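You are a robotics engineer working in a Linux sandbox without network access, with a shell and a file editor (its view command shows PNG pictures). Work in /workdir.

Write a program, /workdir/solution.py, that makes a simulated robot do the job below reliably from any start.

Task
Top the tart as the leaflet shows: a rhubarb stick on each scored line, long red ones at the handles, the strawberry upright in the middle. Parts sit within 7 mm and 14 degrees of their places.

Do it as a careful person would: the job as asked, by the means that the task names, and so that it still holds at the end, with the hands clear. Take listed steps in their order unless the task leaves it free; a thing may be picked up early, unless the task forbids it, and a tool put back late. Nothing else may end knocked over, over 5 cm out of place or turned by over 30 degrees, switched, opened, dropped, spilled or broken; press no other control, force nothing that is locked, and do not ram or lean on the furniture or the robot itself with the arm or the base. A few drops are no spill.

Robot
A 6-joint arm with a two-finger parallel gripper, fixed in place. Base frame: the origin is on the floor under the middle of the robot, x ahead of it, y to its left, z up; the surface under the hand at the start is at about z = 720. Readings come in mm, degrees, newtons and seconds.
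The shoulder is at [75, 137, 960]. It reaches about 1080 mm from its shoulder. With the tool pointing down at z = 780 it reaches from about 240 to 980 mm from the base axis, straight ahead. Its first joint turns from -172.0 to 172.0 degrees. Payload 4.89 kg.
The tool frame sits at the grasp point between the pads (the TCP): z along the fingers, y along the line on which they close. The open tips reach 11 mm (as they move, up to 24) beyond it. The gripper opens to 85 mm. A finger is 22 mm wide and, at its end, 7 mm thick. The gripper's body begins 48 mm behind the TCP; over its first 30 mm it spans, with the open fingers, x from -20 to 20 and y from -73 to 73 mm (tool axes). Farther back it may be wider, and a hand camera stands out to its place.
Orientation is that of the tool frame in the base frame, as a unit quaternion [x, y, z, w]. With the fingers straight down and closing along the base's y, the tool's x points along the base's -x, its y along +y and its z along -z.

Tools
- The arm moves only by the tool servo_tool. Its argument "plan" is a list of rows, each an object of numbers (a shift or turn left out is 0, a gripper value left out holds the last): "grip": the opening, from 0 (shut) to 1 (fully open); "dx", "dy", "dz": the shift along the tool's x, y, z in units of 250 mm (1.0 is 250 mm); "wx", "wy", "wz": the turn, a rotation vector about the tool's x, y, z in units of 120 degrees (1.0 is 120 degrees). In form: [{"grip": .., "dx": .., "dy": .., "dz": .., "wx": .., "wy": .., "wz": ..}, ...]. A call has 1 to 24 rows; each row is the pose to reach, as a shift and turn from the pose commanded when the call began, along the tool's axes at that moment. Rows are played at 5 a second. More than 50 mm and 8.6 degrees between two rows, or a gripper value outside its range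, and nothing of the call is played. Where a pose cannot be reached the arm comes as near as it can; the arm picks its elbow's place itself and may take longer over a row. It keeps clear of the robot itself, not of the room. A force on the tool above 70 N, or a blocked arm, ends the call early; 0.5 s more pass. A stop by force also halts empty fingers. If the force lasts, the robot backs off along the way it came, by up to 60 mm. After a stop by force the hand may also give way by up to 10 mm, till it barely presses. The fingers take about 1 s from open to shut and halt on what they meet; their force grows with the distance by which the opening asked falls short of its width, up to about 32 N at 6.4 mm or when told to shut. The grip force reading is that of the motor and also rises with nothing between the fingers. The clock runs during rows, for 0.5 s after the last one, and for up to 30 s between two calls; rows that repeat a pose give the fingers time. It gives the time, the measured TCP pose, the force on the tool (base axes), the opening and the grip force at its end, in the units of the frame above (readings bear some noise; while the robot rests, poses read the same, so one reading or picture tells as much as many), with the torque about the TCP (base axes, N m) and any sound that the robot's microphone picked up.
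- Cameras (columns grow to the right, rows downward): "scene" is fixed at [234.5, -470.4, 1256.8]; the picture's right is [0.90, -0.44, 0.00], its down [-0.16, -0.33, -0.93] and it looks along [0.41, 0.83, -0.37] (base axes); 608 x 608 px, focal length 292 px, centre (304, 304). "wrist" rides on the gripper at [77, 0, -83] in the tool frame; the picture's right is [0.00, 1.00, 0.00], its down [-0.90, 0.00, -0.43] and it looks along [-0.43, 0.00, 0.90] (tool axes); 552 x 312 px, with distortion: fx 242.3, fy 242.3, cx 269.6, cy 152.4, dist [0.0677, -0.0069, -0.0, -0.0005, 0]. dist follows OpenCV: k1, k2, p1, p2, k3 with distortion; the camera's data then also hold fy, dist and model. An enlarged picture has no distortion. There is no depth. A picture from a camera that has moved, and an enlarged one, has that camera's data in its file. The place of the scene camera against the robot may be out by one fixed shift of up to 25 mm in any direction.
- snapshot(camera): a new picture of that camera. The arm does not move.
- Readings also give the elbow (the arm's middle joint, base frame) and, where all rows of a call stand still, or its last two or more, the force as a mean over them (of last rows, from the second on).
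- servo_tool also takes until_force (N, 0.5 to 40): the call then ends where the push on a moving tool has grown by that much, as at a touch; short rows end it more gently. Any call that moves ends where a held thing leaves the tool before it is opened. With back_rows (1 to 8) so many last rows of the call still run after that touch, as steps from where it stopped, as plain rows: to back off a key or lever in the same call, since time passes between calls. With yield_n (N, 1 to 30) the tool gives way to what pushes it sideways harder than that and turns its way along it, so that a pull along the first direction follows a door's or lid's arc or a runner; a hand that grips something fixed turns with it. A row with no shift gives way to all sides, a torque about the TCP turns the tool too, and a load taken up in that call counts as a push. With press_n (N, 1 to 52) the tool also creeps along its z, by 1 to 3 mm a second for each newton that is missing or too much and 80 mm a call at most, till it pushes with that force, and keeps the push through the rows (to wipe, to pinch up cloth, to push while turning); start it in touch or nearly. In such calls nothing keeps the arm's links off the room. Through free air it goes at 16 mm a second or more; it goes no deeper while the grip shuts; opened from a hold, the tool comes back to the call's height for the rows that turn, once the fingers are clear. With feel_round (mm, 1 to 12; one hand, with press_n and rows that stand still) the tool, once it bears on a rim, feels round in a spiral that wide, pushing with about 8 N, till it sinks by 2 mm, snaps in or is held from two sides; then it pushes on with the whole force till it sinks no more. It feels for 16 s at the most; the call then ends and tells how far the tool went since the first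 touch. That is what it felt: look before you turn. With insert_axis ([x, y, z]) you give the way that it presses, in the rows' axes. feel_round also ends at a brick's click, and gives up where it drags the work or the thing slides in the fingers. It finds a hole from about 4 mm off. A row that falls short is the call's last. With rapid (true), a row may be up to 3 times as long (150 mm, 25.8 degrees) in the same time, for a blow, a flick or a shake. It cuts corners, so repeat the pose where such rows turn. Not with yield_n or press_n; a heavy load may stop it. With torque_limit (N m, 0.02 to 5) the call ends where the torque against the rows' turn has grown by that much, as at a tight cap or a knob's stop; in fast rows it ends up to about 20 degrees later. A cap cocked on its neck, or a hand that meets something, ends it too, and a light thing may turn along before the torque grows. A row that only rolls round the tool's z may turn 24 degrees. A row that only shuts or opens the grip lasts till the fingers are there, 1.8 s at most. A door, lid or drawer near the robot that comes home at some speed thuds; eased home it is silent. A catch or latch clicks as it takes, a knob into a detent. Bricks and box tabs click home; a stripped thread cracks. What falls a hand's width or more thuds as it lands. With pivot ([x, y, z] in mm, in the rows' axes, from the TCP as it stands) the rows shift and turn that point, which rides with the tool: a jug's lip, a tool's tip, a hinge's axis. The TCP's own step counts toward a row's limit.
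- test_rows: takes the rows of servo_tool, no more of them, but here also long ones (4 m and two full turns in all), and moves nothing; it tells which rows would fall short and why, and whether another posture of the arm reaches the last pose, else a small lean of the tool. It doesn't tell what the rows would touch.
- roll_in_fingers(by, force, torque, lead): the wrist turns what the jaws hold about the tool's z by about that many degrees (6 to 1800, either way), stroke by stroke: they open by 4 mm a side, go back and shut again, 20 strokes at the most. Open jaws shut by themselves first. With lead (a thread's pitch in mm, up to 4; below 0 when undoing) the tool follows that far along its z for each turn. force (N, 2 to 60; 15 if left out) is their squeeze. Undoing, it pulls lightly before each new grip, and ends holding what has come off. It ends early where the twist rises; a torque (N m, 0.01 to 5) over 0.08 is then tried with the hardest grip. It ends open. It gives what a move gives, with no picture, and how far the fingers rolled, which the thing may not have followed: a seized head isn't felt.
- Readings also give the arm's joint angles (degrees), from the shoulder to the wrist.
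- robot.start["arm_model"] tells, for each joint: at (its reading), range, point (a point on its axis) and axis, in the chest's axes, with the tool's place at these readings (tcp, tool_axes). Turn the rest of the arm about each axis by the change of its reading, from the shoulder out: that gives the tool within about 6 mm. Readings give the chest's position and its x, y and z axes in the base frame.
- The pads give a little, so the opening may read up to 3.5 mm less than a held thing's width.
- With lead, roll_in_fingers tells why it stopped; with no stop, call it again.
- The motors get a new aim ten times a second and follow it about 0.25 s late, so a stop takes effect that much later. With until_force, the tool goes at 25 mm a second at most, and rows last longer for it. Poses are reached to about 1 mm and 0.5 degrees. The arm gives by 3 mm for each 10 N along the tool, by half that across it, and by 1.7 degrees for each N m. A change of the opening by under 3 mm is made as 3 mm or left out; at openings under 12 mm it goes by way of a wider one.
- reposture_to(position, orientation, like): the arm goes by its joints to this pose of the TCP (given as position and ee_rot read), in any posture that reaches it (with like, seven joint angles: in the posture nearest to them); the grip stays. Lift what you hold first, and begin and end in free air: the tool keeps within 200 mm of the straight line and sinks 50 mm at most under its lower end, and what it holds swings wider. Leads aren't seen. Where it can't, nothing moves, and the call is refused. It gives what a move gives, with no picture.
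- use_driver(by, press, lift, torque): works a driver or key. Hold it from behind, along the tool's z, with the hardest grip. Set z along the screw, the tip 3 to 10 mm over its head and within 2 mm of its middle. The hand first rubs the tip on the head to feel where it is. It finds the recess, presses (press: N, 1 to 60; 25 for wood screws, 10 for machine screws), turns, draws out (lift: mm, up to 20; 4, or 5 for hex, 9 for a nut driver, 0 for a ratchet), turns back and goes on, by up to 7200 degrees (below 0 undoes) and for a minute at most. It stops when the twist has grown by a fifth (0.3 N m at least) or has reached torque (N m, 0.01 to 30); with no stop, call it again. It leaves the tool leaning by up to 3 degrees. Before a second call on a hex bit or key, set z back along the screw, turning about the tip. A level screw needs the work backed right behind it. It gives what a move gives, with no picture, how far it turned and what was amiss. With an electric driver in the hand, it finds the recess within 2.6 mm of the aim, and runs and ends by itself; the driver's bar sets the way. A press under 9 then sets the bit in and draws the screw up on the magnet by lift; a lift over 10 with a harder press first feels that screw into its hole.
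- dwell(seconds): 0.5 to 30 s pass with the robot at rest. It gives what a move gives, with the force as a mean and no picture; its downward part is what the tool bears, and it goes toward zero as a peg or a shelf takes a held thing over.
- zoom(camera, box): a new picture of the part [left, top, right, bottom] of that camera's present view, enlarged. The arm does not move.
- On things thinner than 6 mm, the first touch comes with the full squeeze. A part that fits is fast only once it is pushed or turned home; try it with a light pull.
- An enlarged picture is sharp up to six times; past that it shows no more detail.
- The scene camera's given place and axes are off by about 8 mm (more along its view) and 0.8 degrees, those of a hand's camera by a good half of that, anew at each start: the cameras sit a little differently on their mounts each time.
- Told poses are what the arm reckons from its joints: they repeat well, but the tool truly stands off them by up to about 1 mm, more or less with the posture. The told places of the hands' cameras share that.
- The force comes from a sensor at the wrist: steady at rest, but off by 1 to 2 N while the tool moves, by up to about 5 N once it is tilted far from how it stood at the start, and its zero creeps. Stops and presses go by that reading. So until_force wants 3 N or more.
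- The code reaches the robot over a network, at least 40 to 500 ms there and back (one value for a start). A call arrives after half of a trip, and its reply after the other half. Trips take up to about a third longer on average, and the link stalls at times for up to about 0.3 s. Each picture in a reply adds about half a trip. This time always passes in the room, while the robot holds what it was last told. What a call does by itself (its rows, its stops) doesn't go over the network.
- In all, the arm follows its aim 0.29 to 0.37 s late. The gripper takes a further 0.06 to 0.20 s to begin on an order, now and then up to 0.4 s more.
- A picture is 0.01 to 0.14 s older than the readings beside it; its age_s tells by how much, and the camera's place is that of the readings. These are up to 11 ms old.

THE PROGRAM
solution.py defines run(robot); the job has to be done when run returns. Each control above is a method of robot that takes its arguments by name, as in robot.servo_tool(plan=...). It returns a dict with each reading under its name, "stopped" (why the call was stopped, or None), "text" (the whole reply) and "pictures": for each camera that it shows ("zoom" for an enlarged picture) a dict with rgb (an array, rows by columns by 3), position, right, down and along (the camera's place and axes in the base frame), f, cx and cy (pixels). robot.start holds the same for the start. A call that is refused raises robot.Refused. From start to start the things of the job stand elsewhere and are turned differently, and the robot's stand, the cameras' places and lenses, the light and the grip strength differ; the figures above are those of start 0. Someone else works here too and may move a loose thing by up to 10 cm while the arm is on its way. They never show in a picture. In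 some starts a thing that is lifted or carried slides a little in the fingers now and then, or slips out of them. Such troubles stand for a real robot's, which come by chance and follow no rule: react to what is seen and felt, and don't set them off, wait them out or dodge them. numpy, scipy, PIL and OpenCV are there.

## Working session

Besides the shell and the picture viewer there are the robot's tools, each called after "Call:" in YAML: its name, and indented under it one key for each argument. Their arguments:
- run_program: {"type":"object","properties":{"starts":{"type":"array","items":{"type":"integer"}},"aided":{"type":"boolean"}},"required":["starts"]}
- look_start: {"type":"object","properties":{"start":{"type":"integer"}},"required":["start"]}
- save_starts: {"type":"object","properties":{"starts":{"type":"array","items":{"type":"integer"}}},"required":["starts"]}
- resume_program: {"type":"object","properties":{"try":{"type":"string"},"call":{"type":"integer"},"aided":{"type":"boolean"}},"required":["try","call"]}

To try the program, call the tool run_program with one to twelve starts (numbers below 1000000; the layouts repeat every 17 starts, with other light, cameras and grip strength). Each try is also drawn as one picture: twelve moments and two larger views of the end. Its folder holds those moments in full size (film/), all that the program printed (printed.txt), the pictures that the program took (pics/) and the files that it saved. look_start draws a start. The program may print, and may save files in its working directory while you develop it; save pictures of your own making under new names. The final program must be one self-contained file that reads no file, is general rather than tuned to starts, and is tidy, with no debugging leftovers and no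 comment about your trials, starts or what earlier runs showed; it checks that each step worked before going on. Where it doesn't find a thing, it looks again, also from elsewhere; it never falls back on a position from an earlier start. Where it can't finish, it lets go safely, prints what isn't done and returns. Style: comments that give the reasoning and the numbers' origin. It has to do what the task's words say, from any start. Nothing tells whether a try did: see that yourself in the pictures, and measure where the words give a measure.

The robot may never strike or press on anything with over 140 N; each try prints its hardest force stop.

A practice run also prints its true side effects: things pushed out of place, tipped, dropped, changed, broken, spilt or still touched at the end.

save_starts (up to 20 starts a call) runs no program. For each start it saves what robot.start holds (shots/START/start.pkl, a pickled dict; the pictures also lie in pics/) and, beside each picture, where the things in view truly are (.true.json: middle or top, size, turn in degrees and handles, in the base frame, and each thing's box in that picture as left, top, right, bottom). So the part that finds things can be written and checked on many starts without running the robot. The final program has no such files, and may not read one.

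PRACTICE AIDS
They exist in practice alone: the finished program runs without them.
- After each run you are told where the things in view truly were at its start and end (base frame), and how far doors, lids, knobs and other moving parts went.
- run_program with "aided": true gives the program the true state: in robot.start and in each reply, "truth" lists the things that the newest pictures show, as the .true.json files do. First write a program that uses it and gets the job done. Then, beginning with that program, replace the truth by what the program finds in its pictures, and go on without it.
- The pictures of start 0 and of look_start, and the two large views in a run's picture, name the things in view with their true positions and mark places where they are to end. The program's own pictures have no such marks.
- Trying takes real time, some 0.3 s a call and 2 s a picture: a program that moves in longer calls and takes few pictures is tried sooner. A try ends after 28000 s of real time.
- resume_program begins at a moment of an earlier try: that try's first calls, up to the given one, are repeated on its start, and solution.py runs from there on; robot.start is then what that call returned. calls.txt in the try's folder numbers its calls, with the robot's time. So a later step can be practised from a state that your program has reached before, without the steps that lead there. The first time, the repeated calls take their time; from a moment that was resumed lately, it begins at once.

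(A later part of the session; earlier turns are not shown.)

```bash
cd /workdir && sed -n 1,520p solution.py
```

```text
"""Tops a tart with eighteen rhubarb sticks and a strawberry, as its leaflet shows.

The hand camera does the measuring. It first maps the table, calibrates itself on the pattern
of the filling, and reads the tart's frame from the scored lines and the handles. Then, slot by
slot, a part is measured from two sides or more, gripped in a way that keeps the hand clear,
turned ribs up by way of a free spot if need be, lowered till it touches, and checked in a
picture. Whatever slips, is moved or lands badly is looked for and taken again.

Lengths are in mm, angles in degrees and forces in newtons. The sizes of the parts, the dish
and the hand were measured in pictures; all places come from the pictures of the present run.
"""

from contextlib import suppress
from functools import cached_property, lru_cache
from itertools import combinations, groupby, product

import cv2
import numpy as np
from scipy import ndimage
from scipy.optimize import least_squares, minimize
from scipy.signal import find_peaks
from scipy.spatial.transform import Rotation


# --------------------------------------------------------------------------- pictures

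class View:
    """A picture with its camera.

    `fingers` are the convex pieces of the hand that stand in the picture. `fix` is the
    camera's mounting error, a shift (mm) and a rotation vector in its own axes, and `cast`
    its colour cast; both are measured once the tart has been found."""

    def __init__(self, picture, fingers=(), fix=None, cast=(0, 0)):
        self.picture, self.fingers, self.fix, self.cast = picture, fingers, fix, cast
        self.rgb = np.ascontiguousarray(picture["rgb"])
        self.height, self.width = self.rgb.shape[:2]
        self.f = np.array([picture["f"], picture.get("fy", picture["f"])], float)
        self.centre = np.array([picture["cx"], picture["cy"]], float)
        self.dist = picture.get("dist")
        told = np.column_stack([picture["right"], picture["down"], picture["along"]])
        self.axes = Rotation.from_matrix(told).as_matrix()
        self.position = np.array(picture["position"], float)
        if fix is not None:
            self.position = self.position + self.axes @ fix[:3]
            self.axes = self.axes @ Rotation.from_rotvec(fix[3:]).as_matrix()

    def corrected(self, fix, cast=(0, 0)):
        return View(self.picture, self.fingers, fix, cast)

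    @cached_property
    def colour(self):
        """log(R/G), log(G/B) and log brightness. Shade leaves the first two alone and a
        colour cast only adds a constant to them."""
        logs = np.log(cv2.GaussianBlur(self.rgb.astype(np.float32), (0, 0), 0.7) + 6)
        return (logs[..., 0] - logs[..., 1] - np.float32(self.cast[0]),
                logs[..., 1] - logs[..., 2] - np.float32(self.cast[1]), logs.mean(-1))

    @cached_property
    def clear(self):
        """The pixels that the fingers don't hide. They are some 100 mm from the lens, and
        may seem 8 mm off their place until the mounting error is known."""
        hidden = np.zeros((self.height, self.width), np.uint8)
        margin = int((8 if self.fix is None else 1.2) * self.f[0] / 100) + 1
        for corners in self.fingers:
            hull = cv2.convexHull(np.round(self.project(corners)).astype(np.int32))
            cv2.fillConvexPoly(hidden, hull, 1)
            cv2.polylines(hidden, [hull], True, 1, 2 * margin)
        return hidden == 0

    def _lens(self, xy):
        k1, k2, p1, p2, k3 = self.dist
        x, y = xy[..., 0], xy[..., 1]
        r2 = np.minimum(x * x + y * y, 4.0)   # the polynomial folds back far outside the picture
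        radial = 1 + r2 * (k1 + r2 * (k2 + r2 * k3))
        return np.stack([x * radial + 2 * p1 * x * y + p2 * (r2 + 2 * x * x),
                         y * radial + p1 * (r2 + 2 * y * y) + 2 * p2 * x * y], -1)

    def project(self, points):
        """Array coordinates (column, row) of points; far off the picture if behind it."""
        local = (np.asarray(points, float) - self.position) @ self.axes
        xy = local[..., :2] / np.maximum(local[..., 2:], 1e-3)
        if self.dist is not None:
            xy = self._lens(xy)
        return xy * self.f + self.centre - 0.5

    def rays(self, pixels):
        seen = (np.asarray(pixels, float) + 0.5 - self.centre) / self.f
        xy = seen
        if self.dist is not None:
            for _ in range(8):
                xy = xy + seen - self._lens(xy)
        return np.concatenate([xy, np.ones_like(xy[..., :1])], -1) @ self.axes.T

    def on_plane(self, pixels, z):
        """Where the pixels' rays meet the level plane at height z."""
        rays = self.rays(pixels)
        return self.position + rays * ((z - self.position[2]) / np.minimum(rays[..., 2:], -1e-3))

    def sample(self, image, points):
        """`image` (same size as the picture) read at a 2-d array of points; 0 outside."""
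        uv = np.clip(self.project(points), -9, 9999).astype(np.float32)
        return cv2.remap(np.asarray(image, np.float32), uv[..., 0], uv[..., 1], cv2.INTER_LINEAR)


def level_grid(centre, half, cell, z):
    """Points of a square level grid; rows run along y, columns along x."""
    steps = np.arange(-half, half + cell / 2, cell)
    x, y = np.meshgrid(centre[0] + steps, centre[1] + steps)
    return np.stack([x, y, np.full_like(x, z)], -1)


def disc(radius):
    steps = np.arange(-int(radius), int(radius) + 1)
    return (np.hypot(*np.meshgrid(steps, steps)) <= radius + 0.25).astype(np.uint8)


# --------------------------------------------------------------------------- the arm

X_AXIS, Y_AXIS, UP = np.eye(3)
TOOL_DOWN = np.diag([-1.0, 1.0, -1.0])      # fingers down, camera looking towards +x
FULL_OPENING = 85.0


def unit(v):
    return np.asarray(v, float) / max(np.linalg.norm(v), 1e-9)


def heading(degrees):
    return np.array([np.cos(np.radians(degrees)), np.sin(np.radians(degrees)), 0.0])


def bearing(v):
    return np.degrees(np.arctan2(v[1], v[0]))


def wrap(degrees, period=360.0):
    return (degrees + period / 2) % period - period / 2


def turn(axis, degrees):
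    return Rotation.from_rotvec(unit(axis) * np.radians(degrees)).as_matrix()


def angle_between(a, b):
    return np.degrees(np.arccos(np.clip(unit(a) @ unit(b), -1, 1)))


def angle_of(rotation):
    return np.degrees(np.arccos(np.clip((np.trace(rotation) - 1) / 2, -1, 1)))


def tool_axes(yaw, pitch=0.0):
    """The camera looks towards `yaw`; a positive pitch makes it look more steeply down."""
    return turn(UP, yaw) @ TOOL_DOWN @ turn([0, 1, 0], pitch)


class Pose:
    """A place and axes (as columns). `a * b` is b, given in a's frame, in the frame of a."""

    def __init__(self, p, axes):
        self.p, self.axes = np.array(p, float), np.array(axes, float)

    def __mul__(self, other):
        return Pose(self.apply(other.p), self.axes @ other.axes)

    def inverse(self):
        return Pose(-self.p @ self.axes, self.axes.T)

    def apply(self, points):
        return np.asarray(points, float) @ self.axes.T + self.p

    def shifted(self, by):
        return Pose(self.p + by, self.axes)

    def at_height(self, z):
        return Pose([self.p[0], self.p[1], z], self.axes)


def tip_reach(opening):
    """How far the fingertips stand beyond the TCP: 11 mm open, 24 mm shut, on the arc
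    of the 57 mm finger links."""
    return np.sqrt(57.15 ** 2 - (opening / 2 - 5.4) ** 2) - 32.8


class Arm:
    """Moves the tool between poses of the base frame and knows what it can reach."""

    def __init__(self, robot):
        self.robot = robot
        self._note(robot.start)
        self.aim = self.pose
        self.blocked = False            # whether a link met something in the last move
        self.bumps = []                 # where the forearm's end was whenever one did
        # Link lengths, from the joints' points: base, shoulder, (unused), elbow, three of the wrist.
        model = robot.start["arm_model"]
        point, axis = np.array(model["point"]), np.array(model["axis"])
        self.shoulder = point[0] + robot.start["chest position"]
        flat = point - np.outer((point - point[0]) @ axis[1], axis[1])
        self.span = np.linalg.norm(flat[3] - flat[1]) + np.linalg.norm(flat[4] - flat[3])
        self.side_step = (point[5] - point[0]) @ axis[1]
        self.wrist_link = abs((point[6] - point[5]) @ axis[5])
        self.hand_length = abs((np.array(model["tcp"]) - point[5]) @ axis[6])

    def _note(self, reading):
        self.reading, self.opening = reading, reading["opening"]
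        self.pose = Pose(reading["position"], Rotation.from_quat(reading["ee_rot"]).as_matrix())

    def azimuth(self, p):
        return bearing(np.asarray(p)[:2] - self.shoulder[:2])

    def wrist(self, pose):
        """For a tool pose: the centres of the wrist's three housings, and whether the
        arm gets there in its present posture with some room at every joint."""
        outer = pose.p - self.hand_length * pose.axes[:, 2]
        radius = max(np.linalg.norm((outer - self.shoulder)[:2]), self.side_step + 1)
        left = heading(self.azimuth(outer) - np.degrees(np.arcsin(self.side_step / radius)) + 90)
        back = np.cross(left, pose.axes[:, 2])
        middle = outer + self.wrist_link * unit(back)
        inner = middle - self.side_step * left
        roll = np.degrees(np.arctan2(back @ pose.axes[:, 1], back @ pose.axes[:, 0]))
        stretch = np.linalg.norm(inner - self.shoulder)
        # A stretched elbow and a wrist with its outer axes in line are singular.
        fine = 330 < stretch < self.span - 15 and abs(roll) < 166 and np.linalg.norm(back) > 0.4
        fine = fine and all(np.linalg.norm(inner - bump) > 22 for bump in self.bumps)
        return np.array([outer, middle, inner]), fine

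    def swing_and_roll(self, pose):
        down = pose.axes[:, 2]
        swing = unit(np.cross(-UP, down)) * np.radians(angle_between(-UP, down))
        level = Rotation.from_rotvec(-swing).as_matrix() @ pose.axes
        azimuth = self.azimuth(pose.p)
        # The last joint's dead zone lies half a turn from the arm's own plane, which
        # runs about 12 degrees to the right of the tool.
        return swing, azimuth - 12 + wrap(bearing(-level[:, 0]) - azimuth + 12)

    def line(self, start, end, step=40.0, step_angle=7.5):
        """Poses along the straight way, easing in and out. The tool rolls the way round
        that keeps the last joint within its range."""
        (swing0, yaw0), (swing1, yaw1) = self.swing_and_roll(start), self.swing_and_roll(end)
        angle = np.hypot(yaw1 - yaw0, np.degrees(np.linalg.norm(swing1 - swing0))) * 1.1
        steps = max(np.linalg.norm(end.p - start.p) / step, angle / step_angle)
        if steps < 0.005:
            return [end]
        speeds = np.array([0.5] + [1.0] * int(np.ceil(max(steps - 0.8, 0))) + [0.3])
        return [Pose(start.p + t * (end.p - start.p),
                     Rotation.from_rotvec(swing0 + t * (swing1 - swing0)).as_matrix()
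                     @ tool_axes(yaw0 + t * (yaw1 - yaw0)))
                for t in np.cumsum(speeds) / speeds.sum()]

    def through(self, poses, **steps):
        path = []
        for pose in poses:
            path += self.line(path[-1] if path else self.aim, pose, **steps)
        return path

    def _gap(self, pose):
        """How far the tool is from a pose; a degree counts as 2 mm."""
        error = pose.inverse() * self.pose
        return max(np.linalg.norm(error.p), 2 * angle_of(error.axes))

    def _call(self, poses, opening=None, **options):
        rows = []
        for pose in poses:
            step = self.aim.inverse() * pose
            values = np.r_[step.p / 250, Rotation.from_matrix(step.axes).as_rotvec(degrees=True) / 120]
            rows.append(dict(zip(("dx", "dy", "dz", "wx", "wy", "wz"), map(float, values))))
            if opening is not None:
                rows[-1]["grip"] = float(np.clip(opening / FULL_OPENING, 0, 1))
        self._note(self.robot.servo_tool(plan=rows, **options))
        miss = np.inf if self.reading["stopped"] else self._gap(poses[-1])
        self.aim = self.pose if miss > 2.5 else poses[-1]      # the robot, too, goes on from where it got to
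        return miss <= 6

    def play(self, path, opening=None, **options):
        """Plays a path, 24 rows a call. Returns False if it was stopped or fell short."""
        path, self.blocked = [self.aim, *path], False
        for first in range(1, len(path), 24):
            if not self._call(path[first:first + 24], opening, **options):
                self.blocked = "blocked" in (self.reading["stopped"] or "")
                if self.blocked:        # a link has met something, and would go on leaning on it
                    self.bumps.append(self.wrist(self.pose)[0][2])
                    gaps = [self._gap(pose) for pose in path[:first + 24]]
                    behind = path[:1] + [pose for pose, gap in zip(path[:np.argmin(gaps)], gaps) if gap > 25]
                    self._call(self.line(self.aim, behind[-1], step=15))
                return False
        return True

    def rest_at(self, pose):
        """Notes where the tool has come to rest in free air. Rows are steps, so counting the next
        ones from there takes out the millimetre or two by which it misses its aim."""
        self.pose, self.aim = pose, Pose(pose.p, self.aim.axes)

    def move(self, *poses, opening=None, **steps):
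        return self.play(self.through(poses, **steps), opening)

    def feel(self, stops, force):
        """Goes through (pose, mm a row) stops till it meets that force. Returns True if it did."""
        path = []
        for pose, step in stops:
            path += self.line(path[-1] if path else self.aim, pose, step=step, step_angle=4)
        return not self.play(path, until_force=force)

    def set_opening(self, opening):
        self.play([self.aim] * 2, opening)


# --------------------------------------------------------------------------- the hand's shape

CAMERA_IN_TOOL = np.array([77.0, 0.0, -83.0])


def finger_sections(opening):
    """Cross-sections (z, inner y, outer y, half thickness in x) of one finger with its
    links, from the tip back to the gripper's body."""
    tip, gap = tip_reach(opening), opening / 2
    knuckle = 64 + 9 * opening / FULL_OPENING
    return np.array([(tip, gap, gap + 7, 11), (tip - 9, gap, gap + 8, 11), (tip - 14, gap, gap + 13, 11),
                     (tip - 38, gap, gap + 16, 12), (tip - 50, gap, gap + 31, 17),
                     (-48, 0.8 * gap, knuckle, 20), (-78, 0, knuckle, 20)])


def section_corners(section, side):
    z, inner, outer, half = section
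    return np.array([(x, side * y, z) for x in (-half, half) for y in (inner, outer)])


def ring(radius, z, count=20):
    return np.array([radius * heading(a) + z * UP for a in np.arange(0, 360, 360 / count)])


@lru_cache(maxsize=None)
def hand_points(opening):
    """Points on the surface of the hand, in the tool frame. The fingers' shape is known best
    at their tips, so a margin that grows with the distance from there is added."""
    sections = finger_sections(opening)
    sections = sections + np.outer(sections[0, 0] - sections[:, 0], (0, 0, 0.08, 0.04))
    points = []
    for a, b in zip(sections, sections[1:]):
        for z, inner, outer, half in np.linspace(a, b, int((a[0] - b[0]) / 8) + 1, endpoint=False):
            ys = (inner, (inner + outer) / 2, outer)
            points += [(x, side * y, z) for x in np.linspace(-half, half, 5) for y in ys for side in (1, -1)]
    camera = CAMERA_IN_TOOL + 22 * np.array([unit(d) for d in product((-1, 0, 1), repeat=3)])
    box = list(product((-40, -62), (-20, 0, 20), (-85, -110, -135)))       # opposite the camera
    body = [ring(40, z) for z in (-78, -100, -125)] + [ring(45, z) for z in (-150, -175, -200)]
    return np.vstack([points, camera, box, *body])


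# The three housings of the wrist count as balls. Where the forearm ends, the arm reaches
# 80 mm beyond the joints' axes.
WRIST_BALLS = np.multiply.outer((66, 95, 95), [unit(d) for d in product((-1, 0, 1), repeat=3)])


def finger_hulls(pose, opening):
    """The corners of the convex pieces of both fingers, as far as the camera sees them."""
    sections = finger_sections(opening)
    return [pose.apply(np.vstack([section_corners(a, side), section_corners(b, side)]))
            for a, b in zip(sections, sections[1:-1]) for side in (1, -1)]


class Eye:
    """The hand camera."""

    def __init__(self, arm):
        self.arm = arm
        self.fix, self.cast = None, (0, 0)
        self.first = arm.robot.start["pictures"]["wrist"]
        told = View(self.first)
        self.mount = arm.pose.inverse() * Pose(told.position, told.axes)

    def view_from(self, pose, opening):
        """The geometry of the picture that it would take at this tool pose."""
        camera = pose * self.mount
        picture = dict(self.first, position=camera.p, **dict(zip(("right", "down", "along"), camera.axes.T)))
        return View(picture, finger_hulls(pose, opening), self.fix)

    def tool_pose(self, position, yaw, pitch):
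        """The tool pose that puts the camera at `position`."""
        axes = tool_axes(yaw, pitch)
        return Pose(position - axes @ self.mount.p, axes)

    def aimed_at(self, point, distance, yaw, pitch):
        """The tool pose from which `point` lies 8 degrees above the picture's middle, clear of the fingers."""
        sight = tool_axes(yaw, pitch + 8) @ self.mount.axes[:, 2]
        return self.tool_pose(point - distance * sight, yaw, pitch)

    def _view(self, picture):
        told = View(picture)
        self.arm.rest_at(Pose(told.position, told.axes) * self.mount.inverse())
        return View(picture, finger_hulls(self.arm.pose, self.arm.opening), self.fix, self.cast)

    def look(self):
        return self._view(self.arm.robot.snapshot(camera="wrist")["pictures"]["wrist"])

    def close_up(self, points):
        """An enlarged picture that holds these points, as far as the camera sees them."""
        whole = self.view_from(self.arm.pose, self.arm.opening)
        pixels = whole.project(points)
        low, high = pixels.min(0), pixels.max(0)
        size = np.array([whole.width, whole.height])
        half = size * np.clip(((high - low) / size).max(), 1 / 6, 1) / 2
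        middle = np.clip((low + high) / 2, half, size - half)
        box = [int(round(v)) for v in np.r_[middle - half, middle + half]]
        return self._view(self.arm.robot.zoom(camera="wrist", box=box)["pictures"]["zoom"])


# --------------------------------------------------------------------------- the tart

FILLING_DEPTH = 22.0      # the filling's top above the table
FILLING_COLOUR = (0.16, 0.50)
CRUST_RADII, CRUST_HEIGHT = (111.0, 129.0), 12.0       # height above the filling
TEXTURE_CELL = 0.5


def table_pixels(view):
    """The table is the only large thing that is bluer than grey."""
    a, b, _ = view.colour
    return view.clear & (a + b < 0.02) & (b < 0.14)


def white_pixels(view):
    """The warm white of the boards and the dish."""
    a, b, _ = view.colour
    return view.clear & (a + b >= 0.02) & (np.abs(a - 0.06) < 0.11) & (b < 0.27)


def masked_blur(image, mask, sigma):
    mask = mask.astype(np.float32)
    return cv2.GaussianBlur(image * mask, (0, 0), sigma) / (cv2.GaussianBlur(mask, (0, 0), sigma) + 1e-3)


def tart_candidates(view, centre, half):
    """Places level with `centre`, and up to `half` mm to each side of it, that look like an
    even yellow disc with a cool-coloured ring round it; best first."""
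    cell = 5
    grid = level_grid(centre, half, cell, centre[2])
    a, b = view.sample(view.colour[0], grid), view.sample(view.colour[1], grid)
    seen = view.sample(view.clear, grid) > 0.99
    yellow = b - 0.7 * np.abs(a - FILLING_COLOUR[0])
    radius = np.linalg.norm(level_grid((0, 0), 180, cell, 0), axis=-1)

    def mean(image, area):
        kernel = area.astype(np.float32) / area.sum()
        total, share = (cv2.filter2D(np.float32(i), -1, kernel, borderType=cv2.BORDER_CONSTANT)
                        for i in (image * seen, seen))
        return total / np.maximum(share, 0.3), share

    inside, share = mean(yellow, radius < 95)
    spread = np.sqrt(np.maximum(mean(yellow ** 2, radius < 95)[0] - inside ** 2, 0))
    around = mean(a + b, (radius > 145) & (radius < 175))[0]
    score = np.where(share > 0.5, inside - spread - 0.6 * around, -9)
    places = []
    while score.max() > 0.2 and len(places) < 3:
        places.append(grid.reshape(-1, 3)[score.argmax()])
        score[np.linalg.norm(grid - places[-1], axis=-1) < 150] = -9
    return places


def filling_texture(view, points):
    """The filling's fine pattern (bubbles, scored lines) at `points`, and where filling is seen."""
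    a, b, brightness = view.colour
    filling = view.clear & (b > 0.35) & (a > -0.03) & (a < 0.33) & (b > 1.7 * a)
    filling = cv2.morphologyEx(filling.astype(np.uint8), cv2.MORPH_CLOSE, np.ones((3, 3)))
    filling = cv2.erode(filling, np.ones((5, 5)))
    seen = view.sample(filling, points) > 0.99
    brightness = view.sample(brightness, points)
    fine = masked_blur(brightness, seen, 0.8) - masked_blur(brightness, seen, 3 / TEXTURE_CELL)
    return np.clip(fine, -0.08, 0.08) * seen, seen


def best_shift(image, patch):
    """Where `patch` fits best in the larger `image`: mm from the middle, and the correlation."""
    score = np.nan_to_num(cv2.matchTemplate(image, patch, cv2.TM_CCORR_NORMED))
    row, column = np.unravel_index(score[1:-1, 1:-1].argmax(), np.subtract(score.shape, 2))
    near = score[row:row + 3, column:column + 3]
    peak = [index + 1 + np.clip((c - a) / max(2 * (2 * b - a - c), 1e-9), -1, 1)
            for index, (a, b, c) in ((column, near[1]), (row, near[:, 1]))]
    return (peak - (np.array(score.shape[::-1]) - 1) / 2) * TEXTURE_CELL, float(near[1, 1])


def calibrate(views, centre):
    """The hand camera's mounting error and the filling's height, such that the filling's
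    pattern falls on the same places in all views. Returns (fix, z, rms in mm) or None."""
    x = np.r_[np.zeros(6), centre[2]]
    for search in (50, 8):                                   # cells, for the first and the second pass
        cams = [view.corrected(x[:6]) for view in views]
        grid = level_grid(centre, 130, TEXTURE_CELL, x[6])
        maps = [filling_texture(cam, grid) for cam in cams]
        pairs = []
        for i, j in combinations(range(len(cams)), 2):
            shift, _ = best_shift(np.pad(maps[j][0], search), maps[i][0])
            dx, dy = np.round(shift / TEXTURE_CELL).astype(int)
            here, there = [], []
            for row, column in product(range(100, 421, 40), repeat=2):
                a = np.s_[row - 30:row + 30, column - 30:column + 30]
                b = np.s_[row + dy - 40:row + dy + 40, column + dx - 40:column + dx + 40]
                if min(maps[i][1][a].mean(), maps[j][1][b].mean()) > 0.85:
                    step, score = best_shift(maps[j][0][b], maps[i][0][a])
                    if score > 0.45:
                        here.append(grid[row, column])
                        there.append(grid[row + dy, column + dx] + np.r_[step, 0])
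            if here:
                pairs.append((i, j, cams[i].project(here), cams[j].project(there)))
        if len({i for pair in pairs for i in pair[:2]}) < len(views):
            return None

        def misfit(x):
            cams = [view.corrected(x[:6]) for view in views]
            gaps = [(cams[i].on_plane(a, x[6]) - cams[j].on_plane(b, x[6]))[:, :2] for i, j, a, b in pairs]
            # The mounting is known to be off by some 5 mm and half a degree at most.
            return np.r_[np.concatenate(gaps).ravel(), x[:3] / 5, x[3:6] / 0.01]

        fit = least_squares(misfit, x, loss="soft_l1", f_scale=0.5, x_scale=[1, 1, 1, .003, .003, .003, 1])
        x = fit.x
    return x[:6], x[6], float(np.sqrt(np.mean(fit.fun[:-6] ** 2)))


def read_scored_lines(view, centre):
    """The tart's frame (origin in the middle, x along a short line) from its twelve lines, or None."""
    grid = level_grid(centre, 140, TEXTURE_CELL, centre[2])
```

```bash
cd /workdir && sed -n 520,1020p solution.py
```

```text
    grid = level_grid(centre, 140, TEXTURE_CELL, centre[2])
    darkness = -cv2.GaussianBlur(filling_texture(view, grid)[0], (0, 0), 1.0)
    # All twelve lines run from 57.5 to 107.5 mm; every second one has an inner line, 21 to 53 mm.
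    spokes = [np.outer(np.arange(58, 106, 0.5), heading(30 * k)) for k in range(12)]
    spokes = np.vstack(spokes + [np.outer(np.arange(22, 52, 0.5), heading(30 + 60 * k)) for k in range(6)])

    def lines(angle):
        return (spokes @ turn(UP, angle).T)[:, :2]

    def contrast(x):
        cells = (lines(x[2]) + x[:2] + 140) / TEXTURE_CELL
        return ndimage.map_coordinates(darkness, cells.T[::-1], order=1).mean()

    fits = []
    for angle in np.arange(0, 60, 0.75):
        patch = np.zeros((441, 441), np.float32)
        patch[tuple(np.round(lines(angle) / TEXTURE_CELL + 220).astype(int).T[::-1])] = 1
        guess = np.r_[best_shift(darkness, patch)[0], angle]
        fits.append((contrast(guess), guess))
    score, guess = max(fits, key=lambda fit: fit[0])
    if score <= 1.25 * np.median([fit[0] for fit in fits]):
        return None
    x = minimize(lambda x: -contrast(x) / score, guess, method="Nelder-Mead",
                 options={"initial_simplex": guess + np.vstack([np.zeros(3), 0.4 * np.eye(3)])}).x
    return Pose(centre + np.r_[x[:2], 0], turn(UP, x[2]))


def turned_to_handles(frame, views):
    """The frame with x on that short line which ends at the handles, or None if none does.
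    They are white and stand out from 128 to 146 mm, a little above the filling."""
    radius, side = np.meshgrid(np.r_[-141:-131:2, 133:143:2], np.arange(-18, 19, 3))
    handles = np.stack([radius, side, np.full(radius.shape, 5)], -1)
    for angle in (0, 60, 120):
        turned = Pose(frame.p, turn(UP, angle) @ frame.axes)
        white = sum(view.sample(white_pixels(view), turned.apply(handles)).sum() for view in views)
        seen = sum(view.sample(view.clear, turned.apply(handles)).sum() for view in views)
        if white > 0.6 * seen:
            return turned
    return None


def filling_pattern(views, tart):
    """The pattern of the bare filling in the tart's own frame, by which it is known again."""
    points = tart.apply(level_grid((0, 0), CRUST_RADII[0], TEXTURE_CELL, 0))
    textures, seen = np.sum([filling_texture(view, points) for view in views], 0)
    return np.float32(textures / np.maximum(seen, 1))


def match_pattern(view, pattern, tart, reach, angles=(0,)):
    """The tart's frame, up to `reach` mm from `tart` and turned by one of `angles`, at which the
    filling in the picture best fits its pattern. Returns their correlation as well."""
    def match(angle):
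        frame = Pose(tart.p, turn(UP, angle) @ tart.axes)
        texture, seen = filling_texture(view, frame.apply(level_grid((0, 0), CRUST_RADII[0] + reach, TEXTURE_CELL, 0)))
        shift, score = best_shift(texture, pattern)
        share = np.clip(seen.sum() / np.count_nonzero(pattern), 0.005, 1)     # what is hidden doesn't count
        return Pose(frame.apply(np.r_[shift, 0]), frame.axes), score / np.sqrt(share)

    return max(map(match, angles), key=lambda found: found[1])


def tart_in_place(view, pattern, tart):
    """Whether a close picture shows the filling where it was. Its pattern then correlates by
    about 0.6, or half that between many parts, and by under 0.2 in any other place."""
    frame, score = match_pattern(view, pattern, tart, 4)
    return score > 0.2 and np.linalg.norm(frame.p - tart.p) < 3


def locate_tart(view, pattern, tart):
    """The tart's frame in a picture of all of it, if that lies within 110 mm of `tart`; or None.
    Among so many places and turns, the best wrong one correlates by up to 0.3."""
    for reach, angles in ((4, (0,)), (110, range(-45, 46, 2))):
        rough, _ = match_pattern(view, pattern, tart, reach, angles)
        frame, score = match_pattern(view, pattern, rough, 4, np.arange(-1.5, 1.6, 0.25))
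        if score > 0.4:
            return frame
    return None


# --------------------------------------------------------------------------- the parts

# A stick's cross-section, measured on its cut end: (share of the half width, height in mm).
# The underside is flat; the back has four ribs and is a little lopsided.
SECTION = np.array([(0.94, -8.0), (1.015, -1.6), (0.875, 2.0), (0.89, 4.85), (0.62, 5.55), (0.555, 7.7), (0.2, 6.9),
                    (-0.365, 8.05), (-0.63, 5.75), (-0.79, 6.1), (-0.865, 2.6), (-0.995, 1.0), (-0.945, -8.0)])
# How often each of those corners shows as a line; the blunt ones are rounded off.
CREASES = np.array([0.9, 0.1, 0.35, 0.9, 0.45, 0.9, 0.15, 0.9, 0.9, 0.9, 0.4, 0.75, 0.9])
RESTING_ROLLS = (0, 87, 108, -177, -102)       # degrees; the faces of its hull that it can lie on
BERRY_FLANK = 115                              # degrees; how far a toppled strawberry is tipped


def stick_corners(length, width):
    """A prism along x: first the corners of one end, in order, then those of the other."""
    return np.array([(end * length / 2, y * width / 2, z) for end in (1, -1) for y, z in SECTION])


def berry_corners():
    """It stands on its cut end, tip up. The profile is (radius, height)."""
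    profile = [(9, 0), (12.4, 2.6), (13.8, 6), (14.1, 9.5), (13.3, 14.5), (11.1, 20), (7.6, 26), (4.4, 28.5), (1, 29.3)]
    return np.vstack([ring(radius, z - 14.5, 24) for radius, z in profile])


CORNERS = {"strawberry": berry_corners(), "pink": stick_corners(32, 15.8),
           "red": stick_corners(50, 18.5), "green": stick_corners(50, 18.5)}
SIZE = {kind: np.ptp(corners, axis=0) for kind, corners in CORNERS.items()}


class Part:
    """A stick or the strawberry. Its frame lies in its middle, x along a stick, z up."""

    def __init__(self, kind, pose, quality=0.0):
        self.kind, self.pose, self.quality = kind, pose, quality
        self.placed = False
        self.certainty = 0.0            # the log odds that it is rolled as its pose says
        self.failures = 0
        self.failed_grips = []          # the tool's axes

    @property
    def corners(self):
        return self.pose.apply(CORNERS[self.kind])

    @property
    def footprint(self):
        return cv2.convexHull(np.float32(self.corners[:, :2]))

    def surroundings(self, mm):
        """Points that take in the part and so many mm round it."""
        return np.vstack([self.corners + offset for offset in ring(mm, 0, 8)])

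    def overlaps(self, other):
        """Whether the two share so much ground that they must be the same thing."""
        if np.linalg.norm(self.pose.p - other.pose.p) > 50:
            return False
        a, b = self.footprint, other.footprint
        return cv2.intersectConvexConvex(a, b)[0] > 0.3 * min(cv2.contourArea(a), cv2.contourArea(b))

    def gap(self, other):
        """The room between the two, seen from above."""
        a, b = self.footprint, other.footprint
        return -max(cv2.pointPolygonTest(outline, point, True)
                    for outline, points in ((a, b), (b, a)) for point in points[:, 0].tolist())


def redness(view):
    # Table, boards, wood and pastry all lie near a = b / 2; pink reads 0.45, red 1.2.
    return view.colour[0] - 0.5 * view.colour[1]


def skin(view, kind):
    """Positive on the skin of that kind of part; zero about half way through its blurred edge."""
    a, b, _ = view.colour
    if kind == "green":
        return np.minimum(b - 2.2 * a - 0.62, 2 * (b - 0.38))
    return redness(view) - (0.22 if kind == "pink" else 0.33)


def silhouette(view, kind, pose):
    """The corners on the part's outline in the picture, in order: in space and as pixels."""
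    corners = pose.apply(CORNERS[kind])
    pixels = view.project(corners)
    order = cv2.convexHull(pixels.astype(np.float32), returnPoints=False).ravel()
    return corners[order], pixels[order]


def in_full_view(view, kind, pose):
    pixels = np.round(silhouette(view, kind, pose)[1]).astype(int)
    if pixels.min() < 2 or (pixels >= [view.width - 2, view.height - 2]).any():
        return False
    return view.clear[pixels[:, 1], pixels[:, 0]].mean() > 0.8


def cover(view, kind, pose, besides=None):
    """The share of the part's silhouette that shows its colour, other than that of the part `besides`."""
    def pixels(kind, pose):
        blank = np.zeros((view.height, view.width), np.uint8)
        return cv2.fillConvexPoly(blank, np.round(silhouette(view, kind, pose)[1]).astype(np.int32), 1) > 0

    inside, coloured = pixels(kind, pose), skin(view, kind) > 0
    if besides:
        coloured &= ~pixels(besides.kind, besides.pose)
    return (coloured & inside).sum() / max(inside.sum(), 1)


def best_template(view, mask, kind, point, reach):
    """The level pose within `reach` mm of `point` whose silhouette covers most of `mask`
    and has least of it in a 3 mm band around. Returns (score, pose)."""
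    scale = view.f[0] / max((point - view.position) @ view.axes[:, 2], 30)     # pixels per mm
    shrink = 1.2 / scale
    half, slack = 52, int(1.2 * reach)
    corner = view.project(point) * shrink - half
    to_window = np.float32([[shrink, 0, slack - corner[0]], [0, shrink, slack - corner[1]]])
    window = cv2.warpAffine(mask.astype(np.float32), to_window, (2 * (half + slack),) * 2)
    best = (-1.0, None)
    for yaw in [0] if kind == "strawberry" else range(0, 180, 12):
        pose = Pose(point, turn(UP, yaw))
        inside = np.zeros((2 * half, 2 * half), np.uint8)
        outline = (silhouette(view, kind, pose)[1] * shrink - corner) * 16
        cv2.fillConvexPoly(inside, np.round(outline).astype(np.int32), 1, shift=4)
        band = cv2.dilate(inside, disc(4)) - inside
        template = np.float32(inside / max(inside.sum(), 1) - 0.7 * band / max(band.sum(), 1))
        _, score, _, place = cv2.minMaxLoc(cv2.matchTemplate(window, template, cv2.TM_CCORR))
        if score > best[0]:
            pixel = view.project(point) + (np.array(place) - slack) / shrink
            best = (score, Pose(view.on_plane(pixel, point[2]), pose.axes))
    return best


def spot_parts(view, level, known):
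    """Rough poses of the parts in a picture, other than the `known` ones. `level(point)` is
    the height of what they lie on."""
    def rub_out(mask, part, margin):
        outline = np.round(np.clip(silhouette(view, part.kind, part.pose)[1], -9999, 9999)).astype(np.int32)
        scale = view.f[0] / np.linalg.norm(part.pose.p - view.position)
        cv2.fillConvexPoly(mask, outline, 0)
        cv2.polylines(mask, [outline], True, 0, int(2 * margin * scale) + 1)

    found = []
    for kinds in (("pink", "red", "strawberry"), ("green",)):
        mask = (skin(view, kinds[0]) > 0).astype(np.uint8)
        mask = cv2.morphologyEx(mask, cv2.MORPH_CLOSE, disc(1))
        for part in known:
            rub_out(mask, part, 1.5)
        left = mask.copy()
        for _ in range(40):
            # Start from the thickest spot left, so that parts that touch are taken one by one.
            depth = cv2.distanceTransform(left, cv2.DIST_L2, 3)
            _, thickest, _, pixel = cv2.minMaxLoc(depth)
            if thickest < 2.5:
                break
            point = view.on_plane(pixel, level(view.on_plane(pixel, level(view.position))) + 8)
            scale = view.f[0] / np.linalg.norm(point - view.position)
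            core = np.zeros_like(mask)
            cv2.circle(core, pixel, int(thickest) + 1, 1, -1)
            fits = []
            if 3 < thickest / scale < 30:
                # Pink reads about 0.45 and red 1.2, or as little as 0.6 where it gleams.
                darkness = np.clip((np.percentile(redness(view)[core > 0], 70) - 0.55) / 0.35, 0, 1)
                for kind in kinds:
                    centre = view.on_plane(pixel, point[2] - 8 + SIZE[kind][2] / 2)
                    score, pose = best_template(view, mask, kind, centre, SIZE[kind][0] / 2 - 4)
                    wrong_shade = {"green": 0, "pink": darkness}.get(kind, 1 - darkness)
                    fits.append(Part(kind, pose, score - 0.2 * wrong_shade))
            part = max(fits, key=lambda fit: fit.quality, default=None)
            left[core > 0] = 0
            if part and part.quality > 0.45:
                rub_out(left, part, 2.5)
                twin = any(np.linalg.norm(other.pose.p - part.pose.p) < 10 for other in found)
                if not twin and in_full_view(view, part.kind, part.pose):
                    found.append(part)
    return found


def skin_outline(view, kind, pose):
    """Points all round the skin as the camera sees it, the outward normal at each, and which of
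    them lie on a stick's ends. A cut end is pale, so the skin stops at its near edge."""
    if kind == "strawberry":
        hull = silhouette(view, kind, pose)[0]
        runs = [(np.vstack([hull, hull[:1]]), 100, False)]
    else:
        eye = pose.inverse().apply(view.position)[1:]
        section = CORNERS[kind][:len(CORNERS[kind]) // 2]
        rays = section[:, 1:] - eye
        angles = np.arctan2(rays @ [-eye[1], eye[0]], -rays @ eye)
        first, count = angles.argmin(), (angles.argmax() - angles.argmin()) % len(section) + 1
        near = np.roll(section, -first, 0)[:count]
        one, other = pose.apply(near), pose.apply(near[::-1] * [-1, 1, 1])
        runs = [(one, 22, True), ([one[-1], other[0]], 28, False), (other, 22, True), ([other[-1], one[0]], 28, False)]
    points, edges, at_end = [], [], []
    for corners, count, is_end in runs:
        steps = np.diff(corners, axis=0)
        lengths = np.r_[0, np.cumsum(np.linalg.norm(np.diff(view.project(corners), axis=0), axis=1) + 1e-6)]
        where = np.interp((np.arange(count) + 0.5) / count * lengths[-1], lengths, np.arange(len(lengths)))
        index = where.astype(int)
        points.append(np.asarray(corners)[index] + steps[index] * (where % 1)[:, None])
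        edges.append(steps[index])
        at_end += [is_end] * count
    points = np.vstack(points)
    normals = np.cross(np.vstack(edges), points - view.position)
    normals /= np.linalg.norm(normals, axis=1, keepdims=True)
    return points, normals * np.sign(np.sum(normals * (points - points.mean(0)))), np.array(at_end)


def outline_gaps(view, kind, pose, reach, ends_only=False):
    """Points of the model's outline, their normals, and how far along these (within `reach` mm)
    the skin ends in the picture; NaN where it doesn't."""
    points, normals, at_end = skin_outline(view, kind, pose)
    steps = np.linspace(-reach, reach, 41)
    profile = view.sample(closed_skin(view, kind), points[:, None] + normals[:, None] * steps[:, None])
    # A cut face that shows is tinted almost like skin.
    along = (np.vstack([points, view.position]) - pose.p) @ pose.axes[:, 0]
    profile[at_end & (along[:-1] * along[-1] > along[:-1] ** 2)] -= 0.15
    inner, outer = profile[:, :-1], profile[:, 1:]
    places = steps[:-1] + (steps[1] - steps[0]) * inner / np.maximum(inner - outer, 1e-6)
    places = np.where((inner > 0) & (outer < 0), places, np.inf)
    gaps = np.take_along_axis(places, np.abs(places).argmin(1)[:, None], 1)[:, 0]
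    used = at_end if ends_only and at_end.any() else slice(None)
    return points[used], normals[used], np.where(np.isfinite(gaps), gaps, np.nan)[used]


@lru_cache(maxsize=8)
def closed_skin(view, kind):
    """Highlights and seeds leave holes in the skin, whose edges would draw the outline in."""
    image = skin(view, kind)
    if kind == "strawberry":
        whole = ndimage.binary_fill_holes(image > 0)
    else:
        whole = cv2.morphologyEx((image > 0).astype(np.uint8), cv2.MORPH_CLOSE, disc(2)) > 0
    return np.where(whole & (image <= 0), np.float32(0.05), image)


FREE, FLAT = (20, 20, 20, 40, 40, 40), (20, 20, 0.03, 0.03, 0.03, 40)


def fit_outline(views, kind, start, leeway, frame=np.eye(3), ends_only=False):
    """Moves the part's model until its outline lies on the skin's edge in all views.

    `leeway` is how far it may be off `start`: mm along and degrees about the axes of `frame`.
    Returns the share of the outline that fits, and the pose."""
    prior = np.kron(np.eye(2), frame.T) / np.r_[leeway[:3], np.radians(leeway[3:])][:, None]
    pose = start
    for reach in (8, 7, 5, 5, 3.5, 3.5, 2.5, 2.5, 2, 1.5, 1.5, 1.5):
        off = np.r_[pose.p - start.p, Rotation.from_matrix(pose.axes @ start.axes.T).as_rotvec()]
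        rows, wanted = [prior], [-prior @ off]
        for view in views:
            points, normals, gaps = outline_gaps(view, kind, pose, reach, ends_only)
            seen = np.isfinite(gaps)
            weight = 1 / np.hypot(1, gaps[seen] / (0.25 * reach))
            rows.append(weight[:, None] * np.hstack([normals, np.cross(points - pose.p, normals)])[seen])
            wanted.append(weight * gaps[seen])
        step = np.linalg.lstsq(np.vstack(rows), np.concatenate(wanted), rcond=None)[0]
        pose = Pose(pose.p + step[:3], Rotation.from_rotvec(step[3:]).as_matrix() @ pose.axes)
    gaps = np.concatenate([outline_gaps(view, kind, pose, 1.5, ends_only)[2] for view in views])
    width = 0.8 if kind == "strawberry" else 0.5         # its rim gleams
    return float(np.nansum(np.exp(-0.5 * (gaps / width) ** 2)) / len(gaps)), pose


def resting(kind, axes, ground):
    """The pose of a part with these axes that lies on the point `ground`."""
    return Pose(ground - (CORNERS[kind] @ axes.T)[:, 2].min() * UP, axes)


def lengthwise_lines(view, kind, pose, across):
    """The lines that run along a stick in the picture: their places (mm along `across`, in
    the plane through its axis) and their steps in log brightness."""
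    step = 0.1
    u, x = np.meshgrid(np.arange(-18, 18, step), np.linspace(-1, 1, 21) * (SIZE[kind][0] / 2 - 8))
    blur = max(0.13, 0.8 * np.linalg.norm(view.position - pose.p) / view.f[0]) / step
    profiles = []
    for skew in np.radians(np.arange(-3, 3.1, 0.5)):     # the lines are sharpest when followed exactly
        points = pose.apply(np.dstack([x, (u + skew * x)[..., None] * across]))
        logs = np.log([view.sample(view.rgb[..., channel], points) + 10 for channel in range(3)])
        steps = ndimage.gaussian_filter1d(logs, blur, order=1) * blur * np.sqrt(2 * np.pi)
        steps *= view.sample(view.clear, points) > 0.99
        profiles.append(np.sqrt(np.mean(np.median(steps, 1) ** 2, 0)))
    peaks, found = find_peaks(max(profiles, key=np.linalg.norm), prominence=0.012, wlen=int(9 * blur) | 1)
    return u[0, peaks], found["prominences"]


def crease_evidence(view, kind, pose, rolls):
    """For a stick on the axis of `pose`, rolled by each of `rolls`: the log likelihood of the lines
    in the picture. An outline says little about which way up a stick lies, but its back shows
    sharp lines and its underside none."""
    eye = pose.inverse().apply(view.position)[1:]
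    sight = -unit(eye)
    across = np.array([-sight[1], sight[0]])
    lines, contrast = lengthwise_lines(view, kind, pose, across)
    # Streaks in the skin change the brightness by up to 4 per cent, creases mostly by over 10.
    odds = np.minimum(0.45 + (contrast / 0.033) ** 2.7, 150)
    shifts, spread = np.arange(-4, 4.01, 0.1), 0.22       # mm: the pose's error, and that of one line
    evidence = []
    for roll in rolls:
        rays = CORNERS[kind][:len(SECTION), 1:] @ turn(X_AXIS, roll)[1:, 1:].T - eye
        depth = rays @ sight
        place = rays @ across / depth * np.linalg.norm(eye)
        share = (place[:, None] - place) / (np.roll(place, -1) - place + 1e-9)
        behind = depth[:, None] - (depth + share * (np.roll(depth, -1) - depth))
        chance = CREASES * ~((share > 0) & (share < 1) & (behind > 0.1)).any(1)
        chance[[place.argmin(), place.argmax()]] = 0.9
        # Corners that fall close together make one line between them.
        weight = chance / np.maximum(np.exp(-0.5 * ((place[:, None] - place) / 0.45) ** 2) @ chance, 1e-3)
        gaps = (shifts[:, None] + place)[..., None] - lines
        met = np.exp(-0.5 * (gaps / spread) ** 2) @ odds / (spread * np.sqrt(2 * np.pi))
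        evidence.append((np.log(1 - chance + chance * met) @ weight).max())
    return np.array(evidence)


def find_roll(views, kind, pose, uneven):
    """How a stick on the axis of `pose` is rolled. Returns the frame of that axis, the roll about
    it, and the log odds against any quite different roll."""
    rolls = np.arange(-180, 180, 3)
    resting_there = np.abs(wrap(rolls[:, None] - RESTING_ROLLS)).min(1) < 5
    # Most lie right way up, and only an edge or a neighbour holds one at an odd roll.
    prior = 2.5 * (np.abs(rolls) < 30) - (1 if uneven else 4) * ~resting_there
    frames = []
    for along in (pose.axes[:, 0], -pose.axes[:, 0]):            # the section is lopsided
        side = unit(np.cross(UP, along))
        frames.append(Pose(pose.p, np.column_stack([along, side, np.cross(along, side)])))
    evidence = np.array([prior + sum(crease_evidence(view, kind, frame, rolls) for view in views) for frame in frames])
    end, best = np.unravel_index(evidence.argmax(), evidence.shape)
    different = np.abs(wrap(np.array([rolls, -rolls]) - rolls[best] * (1, -1)[end])) > 35
    return frames[end], rolls[best], evidence.max() - evidence[different].max()


# --------------------------------------------------------------------------- the table and what stands on it

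NOMINAL_TABLE = 720.0     # measured anew once the tart is in view
CELL = 2.0                # of the height map
MAP_HALF = 800.0
BOARD_HEIGHT = 8.0
CLUTTER_HEIGHT = 260.0    # taken for whatever no picture sees past; the leaflet, the tallest thing, is 230
WALL = 5000.0


def convex(points, shape):
    mask = np.zeros(shape, np.uint8)
    cv2.fillConvexPoly(mask, np.round(cv2.convexHull(np.float32(points)) * 16).astype(np.int32), 1, shift=4)
    return mask > 0


def grown(mask, mm):
    """A map's mask with its edge moved out by `mm`, or in if that is negative."""
    change = cv2.dilate if mm > 0 else cv2.erode
    return change(mask.astype(np.uint8), disc(abs(mm) / CELL)) > 0


def opened(mask, mm):
    return grown(grown(mask, -mm), mm)


class World:
    """A height map of the work place, made from survey pictures, and the list of parts.

    The room is a box and the table stands square to it. So no wall can stand within the hull
    of the table top, a strip before it, and the `open_air` where the robot is or has been;
    everything beyond that hull counts as wall."""

    def __init__(self, tart, open_air):
        self.tart, self.open_air = tart, open_air
        self.table_z = tart.p[2] - FILLING_DEPTH
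        self.origin = tart.p[:2] - MAP_HALF
        self.grid = level_grid(tart.p, MAP_HALF, CELL, self.table_z)
        self.shape = self.grid.shape[:2]
        self.views, self.parts = [], []
        self.footprints = np.zeros(self.shape, bool)      # wherever a part has been seen
        self.strip = np.zeros(2)                          # from the table's front edge towards the robot

    def add(self, views, with_parts=True):
        """Makes the map anew with these further pictures, and lists the parts in them."""
        self.views += views
        in_tart_frame = self.tart.inverse().apply(self.grid)
        self.radius = np.linalg.norm(in_tart_frame[..., :2], axis=-1)
        dish = self.radius < CRUST_RADII[1] + 2
        handles = (np.abs(in_tart_frame[..., 0]) < 147) & (np.abs(in_tart_frame[..., 1]) < 29)
        blue = self._find_table(dish)
        white = self._find_boards()
        self.floor = np.float32(self.table_z + BOARD_HEIGHT * self.boards)
        self.floor[handles] = self.tart.p[2] + 9
        self.floor[dish] = self.tart.p[2] + CRUST_HEIGHT * (self.radius[dish] > CRUST_RADII[0])
        self.near_edge = ~grown(self.table, -30)
        self.near_table = grown(self.table, 20) & (self.radius < 620)

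        for view in views if with_parts else ():
            self.merge(self.spot(view))
        for part in self.parts:
            self.footprints |= convex(self.cells(part.corners), self.shape)
        # The margin round the dish and the parts takes in their shadows.
        self.known = grown(np.any(blue, 0) & self.table, 2) | self.boards | grown(dish | handles | self.footprints, 12)

        # Whatever else is on the table is no taller than the lowest line of sight that passes over it.
        clutter = np.float32(CLUTTER_HEIGHT * opened(self.table & ~self.known, 4))
        for view, b, w in zip(self.views, blue, white):
            floor_seen = grown(b & self.table | w, -2).astype(np.uint8)
            for height in np.arange(12, CLUTTER_HEIGHT, 4):
                shrink = 1 - height / (view.position[2] - self.table_z)
                if shrink > 0.1:
                    to_height = np.c_[np.eye(2) * shrink, self.cells(view.position) * (1 - shrink)]
                    passes = cv2.warpAffine(floor_seen, to_height, self.shape[::-1], flags=cv2.INTER_NEAREST) > 0
                    clutter[passes] = np.minimum(clutter[passes], height)

        # The skirting keeps the table's edge 17 mm off a wall, and the hull errs outward by some 4 mm.
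        free = cv2.convexHull(cv2.findNonZero((grown(self.table, 12) | self.footprints).astype(np.uint8)))[:, 0]
        room = convex(np.vstack([free, free + self.strip / CELL, self.cells(self.open_air)]), self.shape)
        self.fixed = np.float32(np.where(room, np.where(clutter > 0, self.table_z + clutter, 0), WALL))
        self._fixed_with_margins = [cv2.dilate(self.fixed, disc(mm / CELL)) + up
                                    for mm, up in ((0, 2), (10, 8), (24, 20))]
        return self

    def _find_table(self, dish):
        """Sets self.table, the hull of the top, and returns the bare top that each view sees."""
        def joined_to_dish(mask, gap):
            _, pieces = cv2.connectedComponents((grown(mask, gap / 2) | dish).astype(np.uint8))
            return mask & (pieces == pieces[dish][0]) | dish

        blue = [view.sample(table_pixels(view), self.grid) > 0.5 for view in self.views]
        looked = np.sum([view.sample(view.clear, self.grid) > 0.5 for view in self.views], 0)
        agreed = opened(np.sum(blue, 0) > 0.55 * looked, 4)
        top = joined_to_dish(agreed, 16)
        # The room's floor mirrors the sky in places. That is cut off along the table's front
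        # edge, which is the longest straight piece of the outline on the robot's side.
        edge = self.grid[top & ~grown(top, -2)] - self.tart.p
        lines = []
```

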